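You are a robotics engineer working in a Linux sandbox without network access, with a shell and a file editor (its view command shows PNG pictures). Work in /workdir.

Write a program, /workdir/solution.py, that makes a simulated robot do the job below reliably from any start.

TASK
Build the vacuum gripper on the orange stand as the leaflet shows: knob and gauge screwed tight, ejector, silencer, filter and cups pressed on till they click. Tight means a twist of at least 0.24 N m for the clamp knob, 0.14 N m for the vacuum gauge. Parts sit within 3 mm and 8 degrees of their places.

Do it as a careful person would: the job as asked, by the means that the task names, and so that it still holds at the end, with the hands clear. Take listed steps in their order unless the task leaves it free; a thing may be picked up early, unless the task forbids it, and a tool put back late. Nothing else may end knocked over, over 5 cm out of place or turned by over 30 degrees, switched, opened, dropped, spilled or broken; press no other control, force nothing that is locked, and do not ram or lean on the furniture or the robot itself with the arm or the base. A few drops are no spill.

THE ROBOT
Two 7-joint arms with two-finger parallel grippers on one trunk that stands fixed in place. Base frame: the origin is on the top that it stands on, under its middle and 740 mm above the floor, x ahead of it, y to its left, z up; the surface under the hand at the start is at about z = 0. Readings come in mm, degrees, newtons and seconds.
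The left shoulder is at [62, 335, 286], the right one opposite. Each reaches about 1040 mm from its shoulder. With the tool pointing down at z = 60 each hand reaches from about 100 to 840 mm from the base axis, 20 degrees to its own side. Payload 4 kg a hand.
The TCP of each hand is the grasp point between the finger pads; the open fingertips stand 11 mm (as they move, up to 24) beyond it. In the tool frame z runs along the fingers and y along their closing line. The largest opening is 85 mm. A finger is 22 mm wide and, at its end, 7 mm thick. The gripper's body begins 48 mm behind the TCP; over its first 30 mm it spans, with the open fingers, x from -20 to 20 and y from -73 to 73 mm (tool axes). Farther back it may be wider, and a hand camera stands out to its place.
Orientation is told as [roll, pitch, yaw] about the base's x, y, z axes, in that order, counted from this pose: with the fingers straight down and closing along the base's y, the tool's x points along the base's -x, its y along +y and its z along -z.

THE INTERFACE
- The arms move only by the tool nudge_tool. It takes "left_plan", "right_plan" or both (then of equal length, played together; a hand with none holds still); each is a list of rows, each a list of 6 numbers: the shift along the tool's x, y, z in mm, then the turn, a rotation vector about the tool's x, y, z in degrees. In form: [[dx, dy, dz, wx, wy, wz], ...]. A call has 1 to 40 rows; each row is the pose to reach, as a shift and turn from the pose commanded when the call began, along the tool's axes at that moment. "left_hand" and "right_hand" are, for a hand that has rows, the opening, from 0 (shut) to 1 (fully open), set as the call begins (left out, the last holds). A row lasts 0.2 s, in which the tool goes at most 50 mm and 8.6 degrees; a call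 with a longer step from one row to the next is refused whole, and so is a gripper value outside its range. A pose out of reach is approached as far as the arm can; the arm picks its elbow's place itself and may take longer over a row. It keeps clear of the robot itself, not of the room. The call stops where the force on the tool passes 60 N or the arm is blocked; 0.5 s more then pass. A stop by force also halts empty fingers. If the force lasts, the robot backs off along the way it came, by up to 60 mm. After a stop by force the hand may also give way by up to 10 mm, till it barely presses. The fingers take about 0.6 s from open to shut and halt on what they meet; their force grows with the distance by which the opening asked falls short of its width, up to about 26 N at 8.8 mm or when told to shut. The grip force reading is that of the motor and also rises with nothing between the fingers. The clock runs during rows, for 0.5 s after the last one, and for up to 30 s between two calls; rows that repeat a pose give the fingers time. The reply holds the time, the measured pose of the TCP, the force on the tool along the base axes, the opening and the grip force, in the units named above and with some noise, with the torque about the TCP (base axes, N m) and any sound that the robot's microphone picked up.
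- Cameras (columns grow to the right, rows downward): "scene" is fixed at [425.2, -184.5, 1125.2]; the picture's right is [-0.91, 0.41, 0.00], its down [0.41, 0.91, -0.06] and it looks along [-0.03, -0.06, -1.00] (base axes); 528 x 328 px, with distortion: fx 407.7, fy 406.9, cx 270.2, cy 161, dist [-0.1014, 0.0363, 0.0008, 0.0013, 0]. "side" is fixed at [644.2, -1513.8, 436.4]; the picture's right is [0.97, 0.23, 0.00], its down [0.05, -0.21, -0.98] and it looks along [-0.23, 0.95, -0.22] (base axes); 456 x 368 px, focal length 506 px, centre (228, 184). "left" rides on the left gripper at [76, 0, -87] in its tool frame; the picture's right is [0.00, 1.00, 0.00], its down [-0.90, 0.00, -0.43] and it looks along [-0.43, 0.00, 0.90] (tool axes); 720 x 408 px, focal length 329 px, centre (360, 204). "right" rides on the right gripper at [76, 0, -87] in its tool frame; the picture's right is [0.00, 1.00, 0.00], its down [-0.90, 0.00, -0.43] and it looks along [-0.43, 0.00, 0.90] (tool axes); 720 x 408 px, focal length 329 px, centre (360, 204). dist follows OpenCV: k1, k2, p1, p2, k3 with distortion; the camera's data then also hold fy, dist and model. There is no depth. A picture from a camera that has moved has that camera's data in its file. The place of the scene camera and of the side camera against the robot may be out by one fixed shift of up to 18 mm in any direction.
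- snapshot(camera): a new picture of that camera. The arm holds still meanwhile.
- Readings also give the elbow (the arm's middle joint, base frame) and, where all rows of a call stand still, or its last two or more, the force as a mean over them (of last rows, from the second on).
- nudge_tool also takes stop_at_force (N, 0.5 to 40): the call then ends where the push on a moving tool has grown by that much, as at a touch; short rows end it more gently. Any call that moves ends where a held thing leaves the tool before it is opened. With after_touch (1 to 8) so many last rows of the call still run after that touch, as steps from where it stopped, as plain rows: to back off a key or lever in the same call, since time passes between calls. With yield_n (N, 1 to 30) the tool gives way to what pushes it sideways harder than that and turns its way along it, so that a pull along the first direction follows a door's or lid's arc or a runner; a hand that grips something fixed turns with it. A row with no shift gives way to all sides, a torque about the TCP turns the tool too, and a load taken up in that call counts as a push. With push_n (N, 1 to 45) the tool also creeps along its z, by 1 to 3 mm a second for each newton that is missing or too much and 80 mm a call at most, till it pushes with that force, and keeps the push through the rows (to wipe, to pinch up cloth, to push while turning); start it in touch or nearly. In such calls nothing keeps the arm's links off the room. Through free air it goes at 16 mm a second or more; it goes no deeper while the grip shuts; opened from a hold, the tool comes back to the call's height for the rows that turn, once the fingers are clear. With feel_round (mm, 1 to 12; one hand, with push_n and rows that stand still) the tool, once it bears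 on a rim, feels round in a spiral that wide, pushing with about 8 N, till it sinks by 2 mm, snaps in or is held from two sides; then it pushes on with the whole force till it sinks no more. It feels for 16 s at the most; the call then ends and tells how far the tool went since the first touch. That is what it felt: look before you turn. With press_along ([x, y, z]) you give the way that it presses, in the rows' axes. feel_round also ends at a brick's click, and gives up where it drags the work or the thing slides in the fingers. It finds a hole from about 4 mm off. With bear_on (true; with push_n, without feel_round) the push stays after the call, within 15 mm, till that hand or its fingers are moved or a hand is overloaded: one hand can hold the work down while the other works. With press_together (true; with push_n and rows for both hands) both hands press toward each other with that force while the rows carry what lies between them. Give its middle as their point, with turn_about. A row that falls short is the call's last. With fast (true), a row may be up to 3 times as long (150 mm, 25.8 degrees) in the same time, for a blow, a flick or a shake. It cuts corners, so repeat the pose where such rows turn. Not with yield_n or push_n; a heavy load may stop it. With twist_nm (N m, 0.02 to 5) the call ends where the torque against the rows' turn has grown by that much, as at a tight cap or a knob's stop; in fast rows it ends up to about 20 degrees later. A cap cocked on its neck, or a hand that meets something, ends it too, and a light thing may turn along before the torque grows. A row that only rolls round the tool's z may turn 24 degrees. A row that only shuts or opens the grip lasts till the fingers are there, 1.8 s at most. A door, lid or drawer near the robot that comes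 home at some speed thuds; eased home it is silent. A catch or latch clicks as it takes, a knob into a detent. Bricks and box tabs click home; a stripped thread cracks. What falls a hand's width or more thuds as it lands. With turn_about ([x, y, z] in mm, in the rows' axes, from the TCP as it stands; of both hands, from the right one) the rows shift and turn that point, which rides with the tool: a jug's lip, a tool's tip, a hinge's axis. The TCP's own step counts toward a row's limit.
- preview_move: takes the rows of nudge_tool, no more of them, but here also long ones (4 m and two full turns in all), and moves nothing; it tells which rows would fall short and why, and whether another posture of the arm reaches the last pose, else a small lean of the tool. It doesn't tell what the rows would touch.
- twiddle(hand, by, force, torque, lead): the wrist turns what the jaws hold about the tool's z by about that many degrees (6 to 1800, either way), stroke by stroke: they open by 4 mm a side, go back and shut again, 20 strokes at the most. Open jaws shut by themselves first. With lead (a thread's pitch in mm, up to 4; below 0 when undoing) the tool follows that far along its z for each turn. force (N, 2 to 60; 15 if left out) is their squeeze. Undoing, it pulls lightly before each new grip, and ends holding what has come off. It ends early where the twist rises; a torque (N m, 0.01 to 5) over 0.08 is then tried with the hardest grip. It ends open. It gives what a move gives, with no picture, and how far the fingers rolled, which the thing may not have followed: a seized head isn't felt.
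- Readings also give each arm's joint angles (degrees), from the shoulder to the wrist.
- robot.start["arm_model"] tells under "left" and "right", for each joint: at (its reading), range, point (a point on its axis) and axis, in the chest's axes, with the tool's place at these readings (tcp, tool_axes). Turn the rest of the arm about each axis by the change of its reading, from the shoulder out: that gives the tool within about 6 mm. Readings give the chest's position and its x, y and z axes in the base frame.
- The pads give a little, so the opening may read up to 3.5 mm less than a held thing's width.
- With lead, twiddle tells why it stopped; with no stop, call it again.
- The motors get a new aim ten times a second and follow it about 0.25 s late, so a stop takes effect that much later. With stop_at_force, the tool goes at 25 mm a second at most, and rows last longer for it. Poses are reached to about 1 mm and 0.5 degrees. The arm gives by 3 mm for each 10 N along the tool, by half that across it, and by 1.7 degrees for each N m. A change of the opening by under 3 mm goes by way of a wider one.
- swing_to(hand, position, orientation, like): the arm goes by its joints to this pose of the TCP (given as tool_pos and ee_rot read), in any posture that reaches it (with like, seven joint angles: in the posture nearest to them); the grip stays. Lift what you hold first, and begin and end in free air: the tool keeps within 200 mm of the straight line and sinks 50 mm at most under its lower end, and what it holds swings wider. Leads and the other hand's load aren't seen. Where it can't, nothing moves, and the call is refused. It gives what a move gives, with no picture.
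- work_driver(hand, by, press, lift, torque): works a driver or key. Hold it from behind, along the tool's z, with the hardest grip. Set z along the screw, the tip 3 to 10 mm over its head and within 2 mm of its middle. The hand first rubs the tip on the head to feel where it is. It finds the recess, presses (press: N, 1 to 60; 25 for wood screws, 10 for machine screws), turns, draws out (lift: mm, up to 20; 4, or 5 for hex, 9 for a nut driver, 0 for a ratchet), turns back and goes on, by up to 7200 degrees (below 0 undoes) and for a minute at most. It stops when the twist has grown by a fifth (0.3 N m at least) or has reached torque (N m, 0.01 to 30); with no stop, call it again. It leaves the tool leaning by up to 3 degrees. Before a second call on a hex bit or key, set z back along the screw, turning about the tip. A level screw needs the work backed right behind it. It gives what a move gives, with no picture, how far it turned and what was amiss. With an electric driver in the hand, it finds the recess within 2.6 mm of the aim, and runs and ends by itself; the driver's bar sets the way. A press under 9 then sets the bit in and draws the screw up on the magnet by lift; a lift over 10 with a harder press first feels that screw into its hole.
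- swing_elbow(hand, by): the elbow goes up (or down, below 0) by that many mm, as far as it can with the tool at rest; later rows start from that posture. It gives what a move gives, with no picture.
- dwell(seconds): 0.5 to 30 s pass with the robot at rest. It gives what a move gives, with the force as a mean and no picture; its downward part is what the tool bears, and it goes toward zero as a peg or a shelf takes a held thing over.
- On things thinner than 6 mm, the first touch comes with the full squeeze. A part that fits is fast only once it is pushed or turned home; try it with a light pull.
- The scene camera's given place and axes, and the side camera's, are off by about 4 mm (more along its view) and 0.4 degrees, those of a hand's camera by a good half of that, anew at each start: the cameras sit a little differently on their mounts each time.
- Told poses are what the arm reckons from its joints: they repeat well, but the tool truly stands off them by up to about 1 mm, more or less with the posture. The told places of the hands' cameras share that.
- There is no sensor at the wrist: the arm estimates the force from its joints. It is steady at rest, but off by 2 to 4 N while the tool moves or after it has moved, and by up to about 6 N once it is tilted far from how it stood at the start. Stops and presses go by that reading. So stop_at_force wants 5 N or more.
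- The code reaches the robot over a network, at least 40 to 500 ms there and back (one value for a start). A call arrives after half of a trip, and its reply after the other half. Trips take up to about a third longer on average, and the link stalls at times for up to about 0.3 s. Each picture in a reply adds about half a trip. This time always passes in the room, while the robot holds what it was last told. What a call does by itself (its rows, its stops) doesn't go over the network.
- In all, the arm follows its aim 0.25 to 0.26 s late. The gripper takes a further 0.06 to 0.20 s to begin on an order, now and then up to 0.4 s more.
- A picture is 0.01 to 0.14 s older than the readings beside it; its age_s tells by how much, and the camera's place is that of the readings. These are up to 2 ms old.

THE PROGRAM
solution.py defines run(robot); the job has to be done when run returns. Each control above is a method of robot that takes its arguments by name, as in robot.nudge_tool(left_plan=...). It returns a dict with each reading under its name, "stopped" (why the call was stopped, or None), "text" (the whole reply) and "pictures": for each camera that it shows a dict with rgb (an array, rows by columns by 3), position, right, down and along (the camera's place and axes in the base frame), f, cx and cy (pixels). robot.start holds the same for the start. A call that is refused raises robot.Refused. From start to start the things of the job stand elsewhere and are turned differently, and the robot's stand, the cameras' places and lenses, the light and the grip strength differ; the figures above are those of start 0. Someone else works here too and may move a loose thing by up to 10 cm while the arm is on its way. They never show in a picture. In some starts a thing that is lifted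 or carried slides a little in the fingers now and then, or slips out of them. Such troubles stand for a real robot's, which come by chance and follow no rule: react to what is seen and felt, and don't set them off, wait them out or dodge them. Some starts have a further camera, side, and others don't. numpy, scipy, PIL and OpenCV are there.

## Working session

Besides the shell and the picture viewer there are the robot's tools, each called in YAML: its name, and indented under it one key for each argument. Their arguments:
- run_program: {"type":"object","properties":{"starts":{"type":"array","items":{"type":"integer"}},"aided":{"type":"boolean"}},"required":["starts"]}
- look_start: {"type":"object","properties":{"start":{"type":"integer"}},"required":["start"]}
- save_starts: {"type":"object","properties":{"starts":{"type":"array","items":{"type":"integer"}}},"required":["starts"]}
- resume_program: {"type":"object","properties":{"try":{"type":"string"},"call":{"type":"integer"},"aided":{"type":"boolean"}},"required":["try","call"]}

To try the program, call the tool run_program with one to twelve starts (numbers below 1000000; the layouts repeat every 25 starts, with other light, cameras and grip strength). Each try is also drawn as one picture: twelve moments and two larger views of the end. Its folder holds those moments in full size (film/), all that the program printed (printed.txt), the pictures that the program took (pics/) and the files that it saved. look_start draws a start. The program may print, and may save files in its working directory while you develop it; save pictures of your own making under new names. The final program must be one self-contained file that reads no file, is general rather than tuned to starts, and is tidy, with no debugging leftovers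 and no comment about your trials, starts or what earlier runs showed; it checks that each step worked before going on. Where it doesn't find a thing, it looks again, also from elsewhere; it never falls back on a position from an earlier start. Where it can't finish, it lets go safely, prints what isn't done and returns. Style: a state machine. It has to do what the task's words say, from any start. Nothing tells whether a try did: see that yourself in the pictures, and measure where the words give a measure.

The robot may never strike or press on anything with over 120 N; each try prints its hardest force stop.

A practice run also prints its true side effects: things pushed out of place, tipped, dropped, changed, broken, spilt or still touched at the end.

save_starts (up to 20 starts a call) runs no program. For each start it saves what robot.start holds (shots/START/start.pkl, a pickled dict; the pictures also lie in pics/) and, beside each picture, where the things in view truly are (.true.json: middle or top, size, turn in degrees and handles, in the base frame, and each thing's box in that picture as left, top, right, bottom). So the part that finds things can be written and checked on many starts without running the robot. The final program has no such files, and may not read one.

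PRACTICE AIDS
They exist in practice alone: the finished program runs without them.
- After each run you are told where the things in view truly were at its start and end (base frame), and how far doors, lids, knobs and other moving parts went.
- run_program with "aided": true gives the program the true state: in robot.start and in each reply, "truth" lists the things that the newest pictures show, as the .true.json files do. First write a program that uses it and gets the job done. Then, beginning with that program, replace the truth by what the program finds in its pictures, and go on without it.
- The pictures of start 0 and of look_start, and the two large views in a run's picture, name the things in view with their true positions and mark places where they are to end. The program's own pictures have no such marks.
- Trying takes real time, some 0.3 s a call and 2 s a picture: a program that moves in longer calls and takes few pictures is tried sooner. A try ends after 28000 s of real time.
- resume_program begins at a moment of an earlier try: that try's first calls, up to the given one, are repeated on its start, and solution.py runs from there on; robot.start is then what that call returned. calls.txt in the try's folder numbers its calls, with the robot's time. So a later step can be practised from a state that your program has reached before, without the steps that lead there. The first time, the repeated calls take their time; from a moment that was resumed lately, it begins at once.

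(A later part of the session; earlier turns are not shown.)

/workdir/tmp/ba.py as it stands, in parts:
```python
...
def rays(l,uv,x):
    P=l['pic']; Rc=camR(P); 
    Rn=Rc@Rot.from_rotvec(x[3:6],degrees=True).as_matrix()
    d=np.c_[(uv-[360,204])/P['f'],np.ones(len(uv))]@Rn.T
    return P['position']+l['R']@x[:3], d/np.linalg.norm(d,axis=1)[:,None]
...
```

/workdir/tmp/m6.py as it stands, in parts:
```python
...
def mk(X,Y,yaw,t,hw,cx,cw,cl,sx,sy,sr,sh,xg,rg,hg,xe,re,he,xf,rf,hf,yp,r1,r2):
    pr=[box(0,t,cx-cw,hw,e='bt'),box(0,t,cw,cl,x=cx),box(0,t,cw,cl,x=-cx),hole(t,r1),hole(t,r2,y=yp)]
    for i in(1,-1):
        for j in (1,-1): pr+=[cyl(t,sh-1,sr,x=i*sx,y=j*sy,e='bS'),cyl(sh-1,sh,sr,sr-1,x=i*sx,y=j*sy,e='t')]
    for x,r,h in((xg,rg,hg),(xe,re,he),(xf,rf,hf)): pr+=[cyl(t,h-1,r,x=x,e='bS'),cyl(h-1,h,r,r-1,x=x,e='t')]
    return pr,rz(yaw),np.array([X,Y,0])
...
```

View /workdir/tmp/show.png

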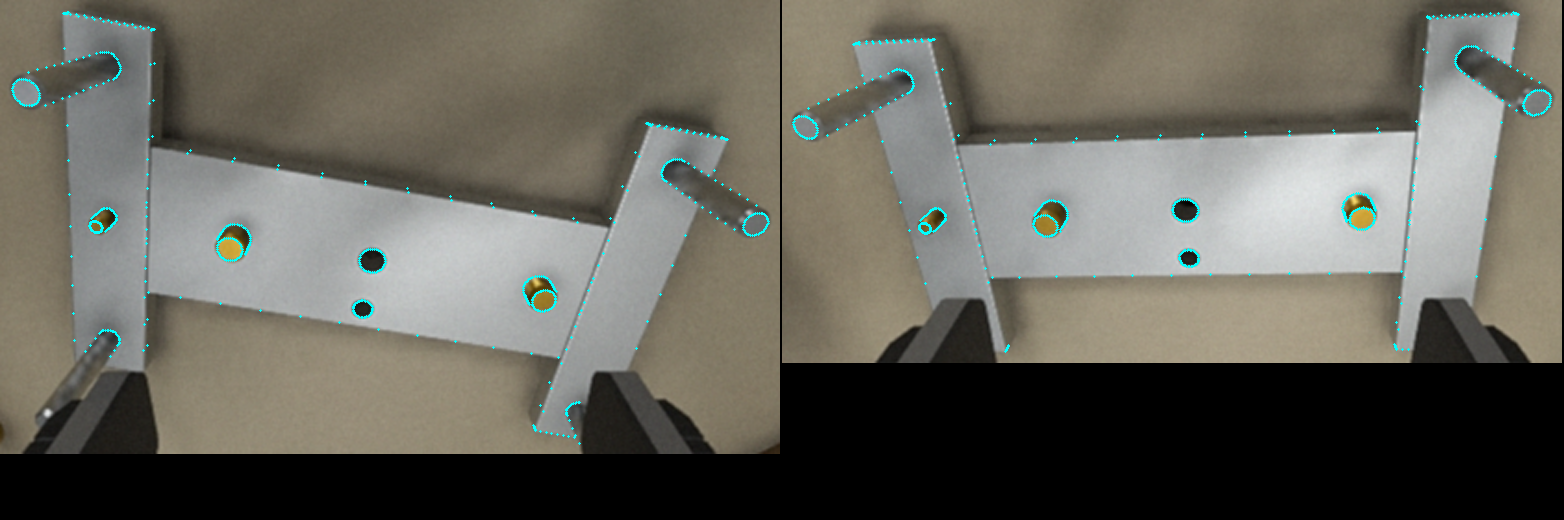

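```bash
cd /workdir; sed -i "s/pr=\[box(0,t,cx-cw,hw,e='bt'),box(0,t,cw,cl,x=cx),box(0,t,cw,cl,x=-cx)/pr=[box(0,t,cx-cw,hw,e='t'),box(0,t,cw,cl,x=cx,e='t'),box(0,t,cw,cl,x=-cx,e='t')/; s/\[3\]\*k+/[3,3,3,.01]+[3]*(k-4)+/" tmp/m6.py; python3 tmp/m6.py "dict(X=166.5,Y=143.5,xg=58.4,yaw=39.7,hw=26,cx=88.6,cw=12.4,sx=88.6,sy=48.4,rg=5,re=5,xe=-46.5,xf=-88.8,rf=3)" | tail -1
cat > src/a_head.py <<'E'
"""Builds the vacuum gripper on the orange stand, in the order of the leaflet.

Lengths are in mm, angles in degrees, forces in N. Poses are 4 x 4 matrices.
"""
import itertools
import math
from collections import namedtuple
from dataclasses import dataclass, field
from enum import Enum, auto
from functools import cached_property

import cv2
import numpy as np
from scipy.spatial.transform import Rotation

# ---------------------------------------------------------------- geometry

UP = np.array([0.0, 0.0, 1.0])


def frame(rotation=None, origin=(0, 0, 0)):
    pose = np.eye(4)
    if rotation is not None:
        pose[:3, :3] = rotation
    pose[:3, 3] = origin
    return pose


def shift(x=0.0, y=0.0, z=0.0):
    return frame(None, (x, y, z))


def turn(x=0.0, y=0.0, z=0.0):
    """The turn by a rotation vector."""
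    return frame(cv2.Rodrigues(np.radians(np.array([x, y, z], float)))[0])


def inverse(pose):
    return frame(pose[:3, :3].T, -pose[:3, :3].T @ pose[:3, 3])


def carry(pose, points):
    return np.asarray(points, float) @ pose[:3, :3].T + pose[:3, 3]


def unit(vectors):
    return vectors / np.maximum(np.linalg.norm(vectors, axis=-1, keepdims=True), 1e-9)


def wrap(angle):
    return (angle + 180.0) % 360.0 - 180.0


def heading(vector):
    return math.degrees(math.atan2(vector[1], vector[0]))


def angle_between(a, b):
    return math.degrees(math.acos(np.clip(unit(a) @ unit(b), -1, 1)))


def difference(start, end):
    """Shift and rotation vector that lead from one pose to another, in the first one's axes."""
    step = inverse(start) @ end
    return np.r_[step[:3, 3], Rotation.from_matrix(step[:3, :3]).as_rotvec(degrees=True)]


def apart(a, b):
    """Distance between two points, seen from above."""
    return math.hypot(a[0] - b[0], a[1] - b[1])


def grid(first, second):
    return np.stack(np.meshgrid(first, second, indexing="ij"), -1).reshape(-1, 2)


E
cat > src/b_shapes.py <<'E'
# ---------------------------------------------------------------- shapes

TABLE, WOOD, ORANGE, RED, BLUE, GREEN, BRASS, BLACK, WHITE, SHINY = range(10)

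# A round solid has the radius a at z0 and b at z1; a box has the half sizes a and b.
# edges names those that show in a picture: b(ottom), t(op), s(ides).
Solid = namedtuple("Solid", "round x y z0 z1 a b paint edges")


def drum(z0, z1, radius, paint, top=None, x=0.0, y=0.0, edges="bts"):
    return Solid(True, x, y, z0, z1, radius, radius if top is None else top, paint, edges)


def box(z0, z1, half_x, half_y, paint, x=0.0, y=0.0, edges="bts"):
    return Solid(False, x, y, z0, z1, half_x, half_y, paint, edges)


def hole(z, radius, x=0.0, y=0.0):
    return drum(z - 0.05, z + 0.05, radius, BLACK, x=x, y=y, edges="t")


def pin(z0, z1, radius, paint, x=0.0, y=0.0):
    return [drum(z0, z1 - 1, radius, paint, x=x, y=y, edges="bs"),
            drum(z1 - 1, z1, radius, paint, radius - 1, x, y, "t")]


def line(start, end, count=None):
    """Points along a line, each followed by the line's direction."""
    start, end = np.array(start, float), np.array(end, float)
    count = count or int(np.clip(np.linalg.norm(end - start) / 2, 3, 30))
    part = (np.arange(count)[:, None] + 0.5) / count
    return np.c_[start + part * (end - start), np.tile(unit(end - start), (count, 1))]


def slab(origin, rays, low, high):
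    first, second = (low - origin) / rays, (high - origin) / rays
    return np.minimum(first, second), np.maximum(first, second)


class Shape:
    """A rigid thing, made of boxes and round solids that stand along its z."""

    def __init__(self, solids, lines=()):
        self.solids = solids
        self.lines = list(lines)
        self.height = max(s.z1 for s in solids)
        spans = np.array([(max(s.a, s.b),) * 2 if s.round else (s.a, s.b) for s in solids])
        places = np.array([(s.x, s.y) for s in solids])
        low = np.r_[(places - spans).min(0), min(s.z0 for s in solids)]
        high = np.r_[(places + spans).max(0), self.height]
        self.middle, self.half = (low + high) / 2, (high - low) / 2
        self.reach = float(np.linalg.norm(self.half))

    @cached_property
    def fixed_edges(self):
        found = list(self.lines)
        for s in self.solids:
            corners = [(s.x + i * s.a, s.y + j * s.b) for i, j in ((1, 1), (-1, 1), (-1, -1), (1, -1))]
            for name, z, radius in (("b", s.z0, s.a), ("t", s.z1, s.b)):
                if name in s.edges and s.round:
                    angles = np.linspace(0, 2 * np.pi, int(np.clip(4 * radius, 16, 80)), endpoint=False)
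                    cos, sin = np.cos(angles), np.sin(angles)
                    found.append(np.c_[s.x + radius * cos, s.y + radius * sin, z + 0 * cos, -sin, cos, 0 * cos])
                elif name in s.edges:
                    found += [line((*corners[i - 1], z), (*corners[i], z)) for i in range(4)]
            if "s" in s.edges and not s.round:
                found += [line((*corner, s.z0), (*corner, s.z1)) for corner in corners]
        return found

    def edges(self, eye):
        """Edge points and their directions, with the round solids' outlines as the eye sees them."""
        found = list(self.fixed_edges)
        for s in self.solids:
            offset = complex(eye[0] - s.x, eye[1] - s.y)
            radius = s.a + (s.b - s.a) * (eye[2] - s.z0) / (s.z1 - s.z0)
            if s.round and "s" in s.edges and abs(radius) < abs(offset):
                for side in (1, -1):
                    angle = np.angle(offset) + side * math.acos(radius / abs(offset))
                    cos, sin = math.cos(angle), math.sin(angle)
                    found.append(line((s.x + s.a * cos, s.y + s.a * sin, s.z0),
                                      (s.x + s.b * cos, s.y + s.b * sin, s.z1)))
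        return np.vstack(found)

    def cast(self, eye, rays):
        """How far each ray gets before it meets the shape, and the paint that it meets."""
        depth, paint = np.full(len(rays), np.inf), np.full(len(rays), TABLE)
        dx, dy, dz = np.where(np.abs(rays) < 1e-9, 1e-9, rays).T
        for s in self.solids:
            x, y = eye[0] - s.x, eye[1] - s.y
            near, far = slab(eye[2], dz, s.z0, s.z1)
            if s.round:
                slope = (s.b - s.a) / (s.z1 - s.z0)
                radius, growth = s.a + slope * (eye[2] - s.z0), slope * dz
                a = dx * dx + dy * dy - growth * growth + 1e-12
                b = x * dx + y * dy - radius * growth
                c = x * x + y * y - radius * radius
                square = b * b - a * c
                flank = (-b - np.sqrt(np.abs(square))) / a
                on_cap = (a * near + 2 * b) * near + c < 0
                near = np.where(on_cap, near, np.where((square > 0) & (flank > near), flank, np.inf))
            else:
                for origin, along, half in ((x, dx, s.a), (y, dy, s.b)):
                    low, high = slab(origin, along, -half, half)
                    near, far = np.maximum(near, low), np.minimum(far, high)
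            hit = (near < far) & (near > 0) & (near < depth)
            depth[hit], paint[hit] = near[hit], s.paint
        return depth, paint

    def distance(self, points):
        """Distance of each point from the shape, below zero inside it."""
        best = np.full(len(points), np.inf)
        for s in self.solids:
            x, y = points[:, 0] - s.x, points[:, 1] - s.y
            over = np.maximum(s.z0 - points[:, 2], points[:, 2] - s.z1)
            if s.round:
                gaps = np.array([np.hypot(x, y) - np.interp(points[:, 2], (s.z0, s.z1), (s.a, s.b)), over])
            else:
                gaps = np.array([np.abs(x) - s.a, np.abs(y) - s.b, over])
            best = np.minimum(best, np.linalg.norm(np.maximum(gaps, 0), axis=0) + np.minimum(gaps.max(0), 0))
        return best


@dataclass(eq=False)
class Body:
    """A shape at a pose."""
    shape: Shape
    pose: np.ndarray

    @property
    def middle(self):
        return carry(self.pose, self.shape.middle)

    def cast(self, eye, rays):
        return self.shape.cast(carry(inverse(self.pose), eye), rays @ self.pose[:3, :3])

    def distance(self, points):
        return self.shape.distance(carry(inverse(self.pose), points))


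def cast_all(bodies, eye, rays):
    """How far each ray gets before it meets one of the bodies, and the paint that it meets."""
    depth, paint = np.full(len(rays), np.inf), np.full(len(rays), TABLE)
    for body in bodies:
        offset = body.middle - eye
        near = np.flatnonzero(offset @ offset - np.maximum(rays @ offset, 0) ** 2 < body.shape.reach ** 2)
        if len(near):
            far, colour = body.cast(eye, rays[near])
            first = far < depth[near]
            depth[near[first]], paint[near[first]] = far[first], colour[first]
    return depth, paint


E
cat > src/c_kit.py <<'E'
# ---------------------------------------------------------------- the kit

STEMS = [(i * 88.6, j * 48.5) for i in (1, -1) for j in (1, -1)]
GAUGE_AT, EJECTOR_AT, FILTER_AT, PIN_AT = 58.3, -46.6, -88.6, -19.1

STAND = Shape([box(0, 8, 49.8, 49.8, ORANGE), drum(8, 28, 34, ORANGE, edges="b"), drum(28, 40, 31.4, SHINY),
               *pin(40, 81.3, 4, SHINY), *pin(40, 61, 3, SHINY, x=PIN_AT)])
SHAPES = {
    "adapter plate": Shape([box(0, 12, 27, 27, BLUE), hole(12, 4.3), hole(12, 3.4, y=PIN_AT)]),
    "gripper frame": Shape(
        [box(0, 10, 76.2, 26.1, WHITE, edges="t"), box(0, 10, 12.4, 60.9, WHITE, x=88.6, edges="t"),
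         box(0, 10, 12.4, 60.9, WHITE, x=-88.6, edges="t"), hole(10, 4.3), hole(10, 3.4, y=PIN_AT),
         *pin(10, 19, 5, BRASS, x=GAUGE_AT), *pin(10, 19.3, 5, BRASS, x=EJECTOR_AT),
         *pin(10, 19.3, 3, BRASS, x=FILTER_AT), *(s for x, y in STEMS for s in pin(10, 58, 4, SHINY, x, y))]),
    "washer": Shape([drum(0, 4, 11.9, WHITE), hole(4, 4.4), hole(0, 4.4)]),
    "clamp knob": Shape([drum(0, 5, 12, BLACK), drum(5, 16, 15.8, BLACK), hole(16, 4.6), hole(0, 4.6)]),
    "vacuum gauge": Shape([drum(0, 10.7, 9.6, BRASS), drum(10.7, 25.7, 16.4, SHINY),
                           drum(25.7, 27, 16.4, WHITE, 15, edges="t"), hole(0, 5.3)]),
    "ejector": Shape([drum(0, 25, 10.9, BRASS), *pin(25, 34, 3.2, BRASS), hole(0, 5.3)]),
    "silencer": Shape([drum(0, 22, 8, WHITE), drum(22, 24, 8, WHITE, 6, edges="t"), hole(0, 3.6)]),
    "air filter": Shape([drum(0, 10.3, 10.4, BLACK), drum(10.3, 28.7, 10.4, GREEN, edges="ts"),
                         drum(28.7, 32, 10.4, GREEN, 7.5, edges="t")]),
    "stem sleeve": Shape([drum(0, 36, 8.9, BLACK), hole(36, 4.6), hole(0, 4.6)]),
    "suction cup": Shape([drum(0, 11, 8.9, BRASS, edges="bs"), drum(11, 15.8, 9, RED, 13.9, edges="t"),
                          drum(15.8, 19.5, 13.9, RED, 9, edges=""), drum(19.5, 27, 9, RED, 16.1, edges="t"),
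                          hole(0, 4.4)]),
}


E
python3 - <<'E'
print(open('/workdir/shots/5/pics/000_right.true.json').read()[:300])
E
```

```text
{'X': 166.4, 'Y': 144.1, 'yaw': 39.7, 't': 10.0, 'hw': 26.3, 'cx': 88.9, 'cw': 12.6, 'cl': 61.3, 'sx': 89.2, 'sy': 48.6, 'sr': 4.0, 'sh': 56.3, 'xg': 58.7, 'rg': 5.0, 'hg': 18.9, 'xe': -46.8, 're': 5.0, 'he': 19.5, 'xf': -89.3, 'rf': 2.9, 'hf': 19.3, 'yp': -19.2, 'r1': 4.4, 'r2': 3.5} 0.17472771784307536
{"time_s": 0.0, "things": [{"name": "adapter plate", "centre": [180.0, -146.0, 6.0], "size": [54.0, 54.0, 12.0], "yaw": -16.0, "tilt": 0, "foot_top_z": [0.0, 12.0]}, {"name": "gripper frame", "centre": [225.0, 239.0, 29.0], "size": [202.0, 122.0, 58.0], "yaw": -88.0, "tilt": 0, "foot_top_z": [0.0, 5
```

save_starts:
  starts: [25,26,27,28,29,30,31,32,33,34,35,36,37,38,39,40,41,42,43,44]

```text
shots/25: start.pkl, pics/000_scene.true.json, pics/000_right.true.json, pics/000_left.true.json, pics/000_side.true.json
shots/26: start.pkl, pics/000_scene.true.json, pics/000_right.true.json, pics/000_left.true.json, pics/000_side.true.json
shots/27: start.pkl, pics/000_scene.true.json, pics/000_right.true.json, pics/000_left.true.json, pics/000_side.true.json
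shots/28: start.pkl, pics/000_scene.true.json, pics/000_right.true.json, pics/000_left.true.json, pics/000_side.true.json
shots/29: start.pkl, pics/000_scene.true.json, pics/000_right.true.json, pics/000_left.true.json, pics/000_side.true.json
shots/30: start.pkl, pics/000_scene.true.json, pics/000_right.true.json, pics/000_left.true.json, pics/000_side.true.json
shots/31: start.pkl, pics/000_scene.true.json, pics/000_right.true.json, pics/000_left.true.json, pics/000_side.true.json
shots/32: start.pkl, pics/000_scene.true.json, pics/000_right.true.json, pics/000_left.true.json, pics/000_side.true.json
shots/33: start.pkl, pics/000_scene.true.json, pics/000_right.true.json, pics/000_left.true.json, pics/000_side.true.json
shots/34: start.pkl, pics/000_scene.true.json, pics/000_right.true.json, pics/000_left.true.json, pics/000_side.true.json
shots/35: start.pkl, pics/000_scene.true.json, pics/000_right.true.json, pics/000_left.true.json, pics/000_side.true.json
shots/36: start.pkl, pics/000_scene.true.json, pics/000_right.true.json, pics/000_left.true.json, pics/000_side.true.json
shots/37: start.pkl, pics/000_scene.true.json, pics/000_right.true.json, pics/000_left.true.json, pics/000_side.true.json
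shots/38: start.pkl, pics/000_scene.true.json, pics/000_right.true.json, pics/000_left.true.json, pics/000_side.true.json
shots/39: start.pkl, pics/000_scene.true.json, pics/000_right.true.json, pics/000_left.true.json, pics/000_side.true.json
shots/40: start.pkl, pics/000_scene.true.json, pics/000_right.true.json, pics/000_left.true.json, pics/000_side.true.json
shots/41: start.pkl, pics/000_scene.true.json, pics/000_right.true.json, pics/000_left.true.json, pics/000_side.true.json
shots/42: start.pkl, pics/000_scene.true.json, pics/000_right.true.json, pics/000_left.true.json, pics/000_side.true.json
shots/43: start.pkl, pics/000_scene.true.json, pics/000_right.true.json, pics/000_left.true.json, pics/000_side.true.json
shots/44: start.pkl, pics/000_scene.true.json, pics/000_right.true.json, pics/000_left.true.json, pics/000_side.true.json
```

save_starts:
  starts: [45,46,47,48,49,50,51,52,53,54,55,56,57,58,59,60,61,62,63,64]

```text
shots/45: start.pkl, pics/000_scene.true.json, pics/000_right.true.json, pics/000_left.true.json, pics/000_side.true.json
shots/46: start.pkl, pics/000_scene.true.json, pics/000_right.true.json, pics/000_left.true.json, pics/000_side.true.json
shots/47: start.pkl, pics/000_scene.true.json, pics/000_right.true.json, pics/000_left.true.json, pics/000_side.true.json
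shots/48: start.pkl, pics/000_scene.true.json, pics/000_right.true.json, pics/000_left.true.json, pics/000_side.true.json
shots/49: start.pkl, pics/000_scene.true.json, pics/000_right.true.json, pics/000_left.true.json, pics/000_side.true.json
shots/50: start.pkl, pics/000_scene.true.json, pics/000_right.true.json, pics/000_left.true.json, pics/000_side.true.json
shots/51: start.pkl, pics/000_scene.true.json, pics/000_right.true.json, pics/000_left.true.json, pics/000_side.true.json
shots/52: start.pkl, pics/000_scene.true.json, pics/000_right.true.json, pics/000_left.true.json, pics/000_side.true.json
shots/53: start.pkl, pics/000_scene.true.json, pics/000_right.true.json, pics/000_left.true.json, pics/000_side.true.json
shots/54: start.pkl, pics/000_scene.true.json, pics/000_right.true.json, pics/000_left.true.json, pics/000_side.true.json
shots/55: start.pkl, pics/000_scene.true.json, pics/000_right.true.json, pics/000_left.true.json, pics/000_side.true.json
shots/56: start.pkl, pics/000_scene.true.json, pics/000_right.true.json, pics/000_left.true.json, pics/000_side.true.json
shots/57: start.pkl, pics/000_scene.true.json, pics/000_right.true.json, pics/000_left.true.json, pics/000_side.true.json
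shots/58: start.pkl, pics/000_scene.true.json, pics/000_right.true.json, pics/000_left.true.json, pics/000_side.true.json
shots/59: start.pkl, pics/000_scene.true.json, pics/000_right.true.json, pics/000_left.true.json, pics/000_side.true.json
shots/60: start.pkl, pics/000_scene.true.json, pics/000_right.true.json, pics/000_left.true.json, pics/000_side.true.json
shots/61: start.pkl, pics/000_scene.true.json, pics/000_right.true.json, pics/000_left.true.json, pics/000_side.true.json
shots/62: start.pkl, pics/000_scene.true.json, pics/000_right.true.json, pics/000_left.true.json, pics/000_side.true.json
shots/63: start.pkl, pics/000_scene.true.json, pics/000_right.true.json, pics/000_left.true.json, pics/000_side.true.json
shots/64: start.pkl, pics/000_scene.true.json, pics/000_right.true.json, pics/000_left.true.json, pics/000_side.true.json
```

```bash
cd /workdir; ls src tmp runs; ls shots | wc -l
sed -i 's/STEMS = \[(i \* 88.6, j \* 48.5)/STEMS = [(i * 89.0, j * 48.5)/; s/GAUGE_AT, EJECTOR_AT, FILTER_AT, PIN_AT = 58.3, -46.6, -88.6, -19.1/GAUGE_AT, EJECTOR_AT, FILTER_AT, PIN_AT = 58.5, -46.7, -89.0, -19.1/; s/box(0, 10, 12.4, 60.9, WHITE, x=88.6/box(0, 10, 12.4, 61, WHITE, x=88.7/; s/box(0, 10, 12.4, 60.9, WHITE, x=-88.6/box(0, 10, 12.4, 61, WHITE, x=-88.7/; s/76.2, 26.1/76.3, 26.2/' src/c_kit.py
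cat > src/d_hand.py <<'E'
# ---------------------------------------------------------------- the hand, in tool axes

FULL_OPENING = 85.0
LENS = shift(75.7, 0, -87.6) @ turn(y=-25.48) @ turn(z=90)


def tip_length(opening):
    """How far the fingertips stand beyond the TCP; the fingers swing on links."""
    return math.sqrt(66.6 ** 2 - (opening / 2 + 0.5) ** 2) - 40.0 - 0.026 * (FULL_OPENING - opening)


def finger_shape(opening):
    """The fingers and their links, with the edges of the pads that show in a picture."""
    tip, gap = tip_length(opening), opening / 2
    solids, lines = [], []
    for side in (1, -1):
        solids += [box(tip - 38, tip, 11.5, 3.6, BLACK, y=side * (gap + 3.5), edges=""),
                   box(tip - 42, tip - 9, 9, 4, BLACK, y=side * (gap + 10), edges=""),
                   box(tip - 62, tip - 36, 16, 16, BLACK, y=side * (gap + 17), edges="")]
        for start, end, count in (((5, 0.33, 0), (-6, 0.33, 0), 8),
                                  ((-11.1, 0.33, -6), (-11.1, 0.33, -35), 16),
                                  ((10.3, 1.5, -2.3), (10.3, 6, -2.3), 8),
                                  ((11.1, 6.9, -6), (11.1, 6.9, -35), 10),
                                  ((11.1, 1.76, -6), (11.1, 1.76, -35), 10),
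                                  ((11.1, 3, -37.5), (11.1, 6.3, -37.5), 5)):
            lines.append(line(*[(x, side * (gap + y), tip + z) for x, y, z in (start, end)], count))
    return Shape(solids + [box(-90, tip - 55, 24, 72, BLACK, edges="")], lines)


E
python3 - <<'E'
import numpy as np, math
from scipy.optimize import least_squares
w=np.array([85.1,64,41.9,33.9,25.3,17.3]); z=np.array([10.66,17.83,22.22,23.18,23.86,24.21])
r=least_squares(lambda x:np.sqrt(x[0]**2-(w/2-x[1])**2)-x[2]-z,[57,5,32]); print(r.x,r.fun.round(2))
E
```

```text
runs:
003_start8
004_start8
005_start8
006_start8

src:
a_head.py
b_shapes.py
c_kit.py

tmp:
ba.py
core0.py
leaf0.png
leaf1.png
leaf2.png
lib0.py
m1.py
m2.py
m3.py
m4.py
m5.py
m6.py
mont.py
ortho.py
scene_0.png
scene_12.png
scene_18.png
scene_24.png
scene_6.png
show.png
show.py
show1.png
truth.py
65
[56.20729159  5.86939259 31.92975874] [-0.    0.   -0.   -0.01  0.01 -0.  ]
```

```bash
cd /workdir; ls; ls src tmp runs; cat src/a_head.py src/b_shapes.py
```

```text
pics
runs
shots
solution.py
src
start0
tmp
runs:
003_start8
004_start8
005_start8
006_start8

src:
a_head.py
b_shapes.py
c_kit.py
d_hand.py

tmp:
ba.py
core0.py
leaf0.png
leaf1.png
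leaf2.png
lib0.py
m1.py
m2.py
m3.py
m4.py
m5.py
m6.py
mont.py
ortho.py
scene_0.png
scene_12.png
scene_18.png
scene_24.png
scene_6.png
show.png
show.py
show1.png
truth.py
"""Builds the vacuum gripper on the orange stand, in the order of the leaflet.

Lengths are in mm, angles in degrees, forces in N. Poses are 4 x 4 matrices.
"""
import itertools
import math
from collections import namedtuple
from dataclasses import dataclass, field
from enum import Enum, auto
from functools import cached_property

import cv2
import numpy as np
from scipy.spatial.transform import Rotation

# ---------------------------------------------------------------- geometry

UP = np.array([0.0, 0.0, 1.0])


def frame(rotation=None, origin=(0, 0, 0)):
    pose = np.eye(4)
    if rotation is not None:
        pose[:3, :3] = rotation
    pose[:3, 3] = origin
    return pose


def shift(x=0.0, y=0.0, z=0.0):
    return frame(None, (x, y, z))


def turn(x=0.0, y=0.0, z=0.0):
    """The turn by a rotation vector."""
    return frame(cv2.Rodrigues(np.radians(np.array([x, y, z], float)))[0])


def inverse(pose):
    return frame(pose[:3, :3].T, -pose[:3, :3].T @ pose[:3, 3])


def carry(pose, points):
    return np.asarray(points, float) @ pose[:3, :3].T + pose[:3, 3]


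def unit(vectors):
    return vectors / np.maximum(np.linalg.norm(vectors, axis=-1, keepdims=True), 1e-9)


def wrap(angle):
    return (angle + 180.0) % 360.0 - 180.0


def heading(vector):
    return math.degrees(math.atan2(vector[1], vector[0]))


def angle_between(a, b):
    return math.degrees(math.acos(np.clip(unit(a) @ unit(b), -1, 1)))


def difference(start, end):
    """Shift and rotation vector that lead from one pose to another, in the first one's axes."""
    step = inverse(start) @ end
    return np.r_[step[:3, 3], Rotation.from_matrix(step[:3, :3]).as_rotvec(degrees=True)]


def apart(a, b):
    """Distance between two points, seen from above."""
    return math.hypot(a[0] - b[0], a[1] - b[1])


def grid(first, second):
    return np.stack(np.meshgrid(first, second, indexing="ij"), -1).reshape(-1, 2)


# ---------------------------------------------------------------- shapes

TABLE, WOOD, ORANGE, RED, BLUE, GREEN, BRASS, BLACK, WHITE, SHINY = range(10)

# A round solid has the radius a at z0 and b at z1; a box has the half sizes a and b.
# edges names those that show in a picture: b(ottom), t(op), s(ides).
Solid = namedtuple("Solid", "round x y z0 z1 a b paint edges")


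def drum(z0, z1, radius, paint, top=None, x=0.0, y=0.0, edges="bts"):
    return Solid(True, x, y, z0, z1, radius, radius if top is None else top, paint, edges)


def box(z0, z1, half_x, half_y, paint, x=0.0, y=0.0, edges="bts"):
    return Solid(False, x, y, z0, z1, half_x, half_y, paint, edges)


def hole(z, radius, x=0.0, y=0.0):
    return drum(z - 0.05, z + 0.05, radius, BLACK, x=x, y=y, edges="t")


def pin(z0, z1, radius, paint, x=0.0, y=0.0):
    return [drum(z0, z1 - 1, radius, paint, x=x, y=y, edges="bs"),
            drum(z1 - 1, z1, radius, paint, radius - 1, x, y, "t")]


def line(start, end, count=None):
    """Points along a line, each followed by the line's direction."""
    start, end = np.array(start, float), np.array(end, float)
    count = count or int(np.clip(np.linalg.norm(end - start) / 2, 3, 30))
    part = (np.arange(count)[:, None] + 0.5) / count
    return np.c_[start + part * (end - start), np.tile(unit(end - start), (count, 1))]


def slab(origin, rays, low, high):
    first, second = (low - origin) / rays, (high - origin) / rays
    return np.minimum(first, second), np.maximum(first, second)


class Shape:
    """A rigid thing, made of boxes and round solids that stand along its z."""

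    def __init__(self, solids, lines=()):
        self.solids = solids
        self.lines = list(lines)
        self.height = max(s.z1 for s in solids)
        spans = np.array([(max(s.a, s.b),) * 2 if s.round else (s.a, s.b) for s in solids])
        places = np.array([(s.x, s.y) for s in solids])
        low = np.r_[(places - spans).min(0), min(s.z0 for s in solids)]
        high = np.r_[(places + spans).max(0), self.height]
        self.middle, self.half = (low + high) / 2, (high - low) / 2
        self.reach = float(np.linalg.norm(self.half))

    @cached_property
    def fixed_edges(self):
        found = list(self.lines)
        for s in self.solids:
            corners = [(s.x + i * s.a, s.y + j * s.b) for i, j in ((1, 1), (-1, 1), (-1, -1), (1, -1))]
            for name, z, radius in (("b", s.z0, s.a), ("t", s.z1, s.b)):
                if name in s.edges and s.round:
                    angles = np.linspace(0, 2 * np.pi, int(np.clip(4 * radius, 16, 80)), endpoint=False)
                    cos, sin = np.cos(angles), np.sin(angles)
                    found.append(np.c_[s.x + radius * cos, s.y + radius * sin, z + 0 * cos, -sin, cos, 0 * cos])
                elif name in s.edges:
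                    found += [line((*corners[i - 1], z), (*corners[i], z)) for i in range(4)]
            if "s" in s.edges and not s.round:
                found += [line((*corner, s.z0), (*corner, s.z1)) for corner in corners]
        return found

    def edges(self, eye):
        """Edge points and their directions, with the round solids' outlines as the eye sees them."""
        found = list(self.fixed_edges)
        for s in self.solids:
            offset = complex(eye[0] - s.x, eye[1] - s.y)
            radius = s.a + (s.b - s.a) * (eye[2] - s.z0) / (s.z1 - s.z0)
            if s.round and "s" in s.edges and abs(radius) < abs(offset):
                for side in (1, -1):
                    angle = np.angle(offset) + side * math.acos(radius / abs(offset))
                    cos, sin = math.cos(angle), math.sin(angle)
                    found.append(line((s.x + s.a * cos, s.y + s.a * sin, s.z0),
                                      (s.x + s.b * cos, s.y + s.b * sin, s.z1)))
        return np.vstack(found)

    def cast(self, eye, rays):
        """How far each ray gets before it meets the shape, and the paint that it meets."""
        depth, paint = np.full(len(rays), np.inf), np.full(len(rays), TABLE)
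        dx, dy, dz = np.where(np.abs(rays) < 1e-9, 1e-9, rays).T
        for s in self.solids:
            x, y = eye[0] - s.x, eye[1] - s.y
            near, far = slab(eye[2], dz, s.z0, s.z1)
            if s.round:
                slope = (s.b - s.a) / (s.z1 - s.z0)
                radius, growth = s.a + slope * (eye[2] - s.z0), slope * dz
                a = dx * dx + dy * dy - growth * growth + 1e-12
                b = x * dx + y * dy - radius * growth
                c = x * x + y * y - radius * radius
                square = b * b - a * c
                flank = (-b - np.sqrt(np.abs(square))) / a
                on_cap = (a * near + 2 * b) * near + c < 0
                near = np.where(on_cap, near, np.where((square > 0) & (flank > near), flank, np.inf))
            else:
                for origin, along, half in ((x, dx, s.a), (y, dy, s.b)):
                    low, high = slab(origin, along, -half, half)
                    near, far = np.maximum(near, low), np.minimum(far, high)
            hit = (near < far) & (near > 0) & (near < depth)
            depth[hit], paint[hit] = near[hit], s.paint
        return depth, paint

    def distance(self, points):
        """Distance of each point from the shape, below zero inside it."""
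        best = np.full(len(points), np.inf)
        for s in self.solids:
            x, y = points[:, 0] - s.x, points[:, 1] - s.y
            over = np.maximum(s.z0 - points[:, 2], points[:, 2] - s.z1)
            if s.round:
                gaps = np.array([np.hypot(x, y) - np.interp(points[:, 2], (s.z0, s.z1), (s.a, s.b)), over])
            else:
                gaps = np.array([np.abs(x) - s.a, np.abs(y) - s.b, over])
            best = np.minimum(best, np.linalg.norm(np.maximum(gaps, 0), axis=0) + np.minimum(gaps.max(0), 0))
        return best


@dataclass(eq=False)
class Body:
    """A shape at a pose."""
    shape: Shape
    pose: np.ndarray

    @property
    def middle(self):
        return carry(self.pose, self.shape.middle)

    def cast(self, eye, rays):
        return self.shape.cast(carry(inverse(self.pose), eye), rays @ self.pose[:3, :3])

    def distance(self, points):
        return self.shape.distance(carry(inverse(self.pose), points))


def cast_all(bodies, eye, rays):
    """How far each ray gets before it meets one of the bodies, and the paint that it meets."""
    depth, paint = np.full(len(rays), np.inf), np.full(len(rays), TABLE)
    for body in bodies:
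        offset = body.middle - eye
        near = np.flatnonzero(offset @ offset - np.maximum(rays @ offset, 0) ** 2 < body.shape.reach ** 2)
        if len(near):
            far, colour = body.cast(eye, rays[near])
            first = far < depth[near]
            depth[near[first]], paint[near[first]] = far[first], colour[first]
    return depth, paint
```

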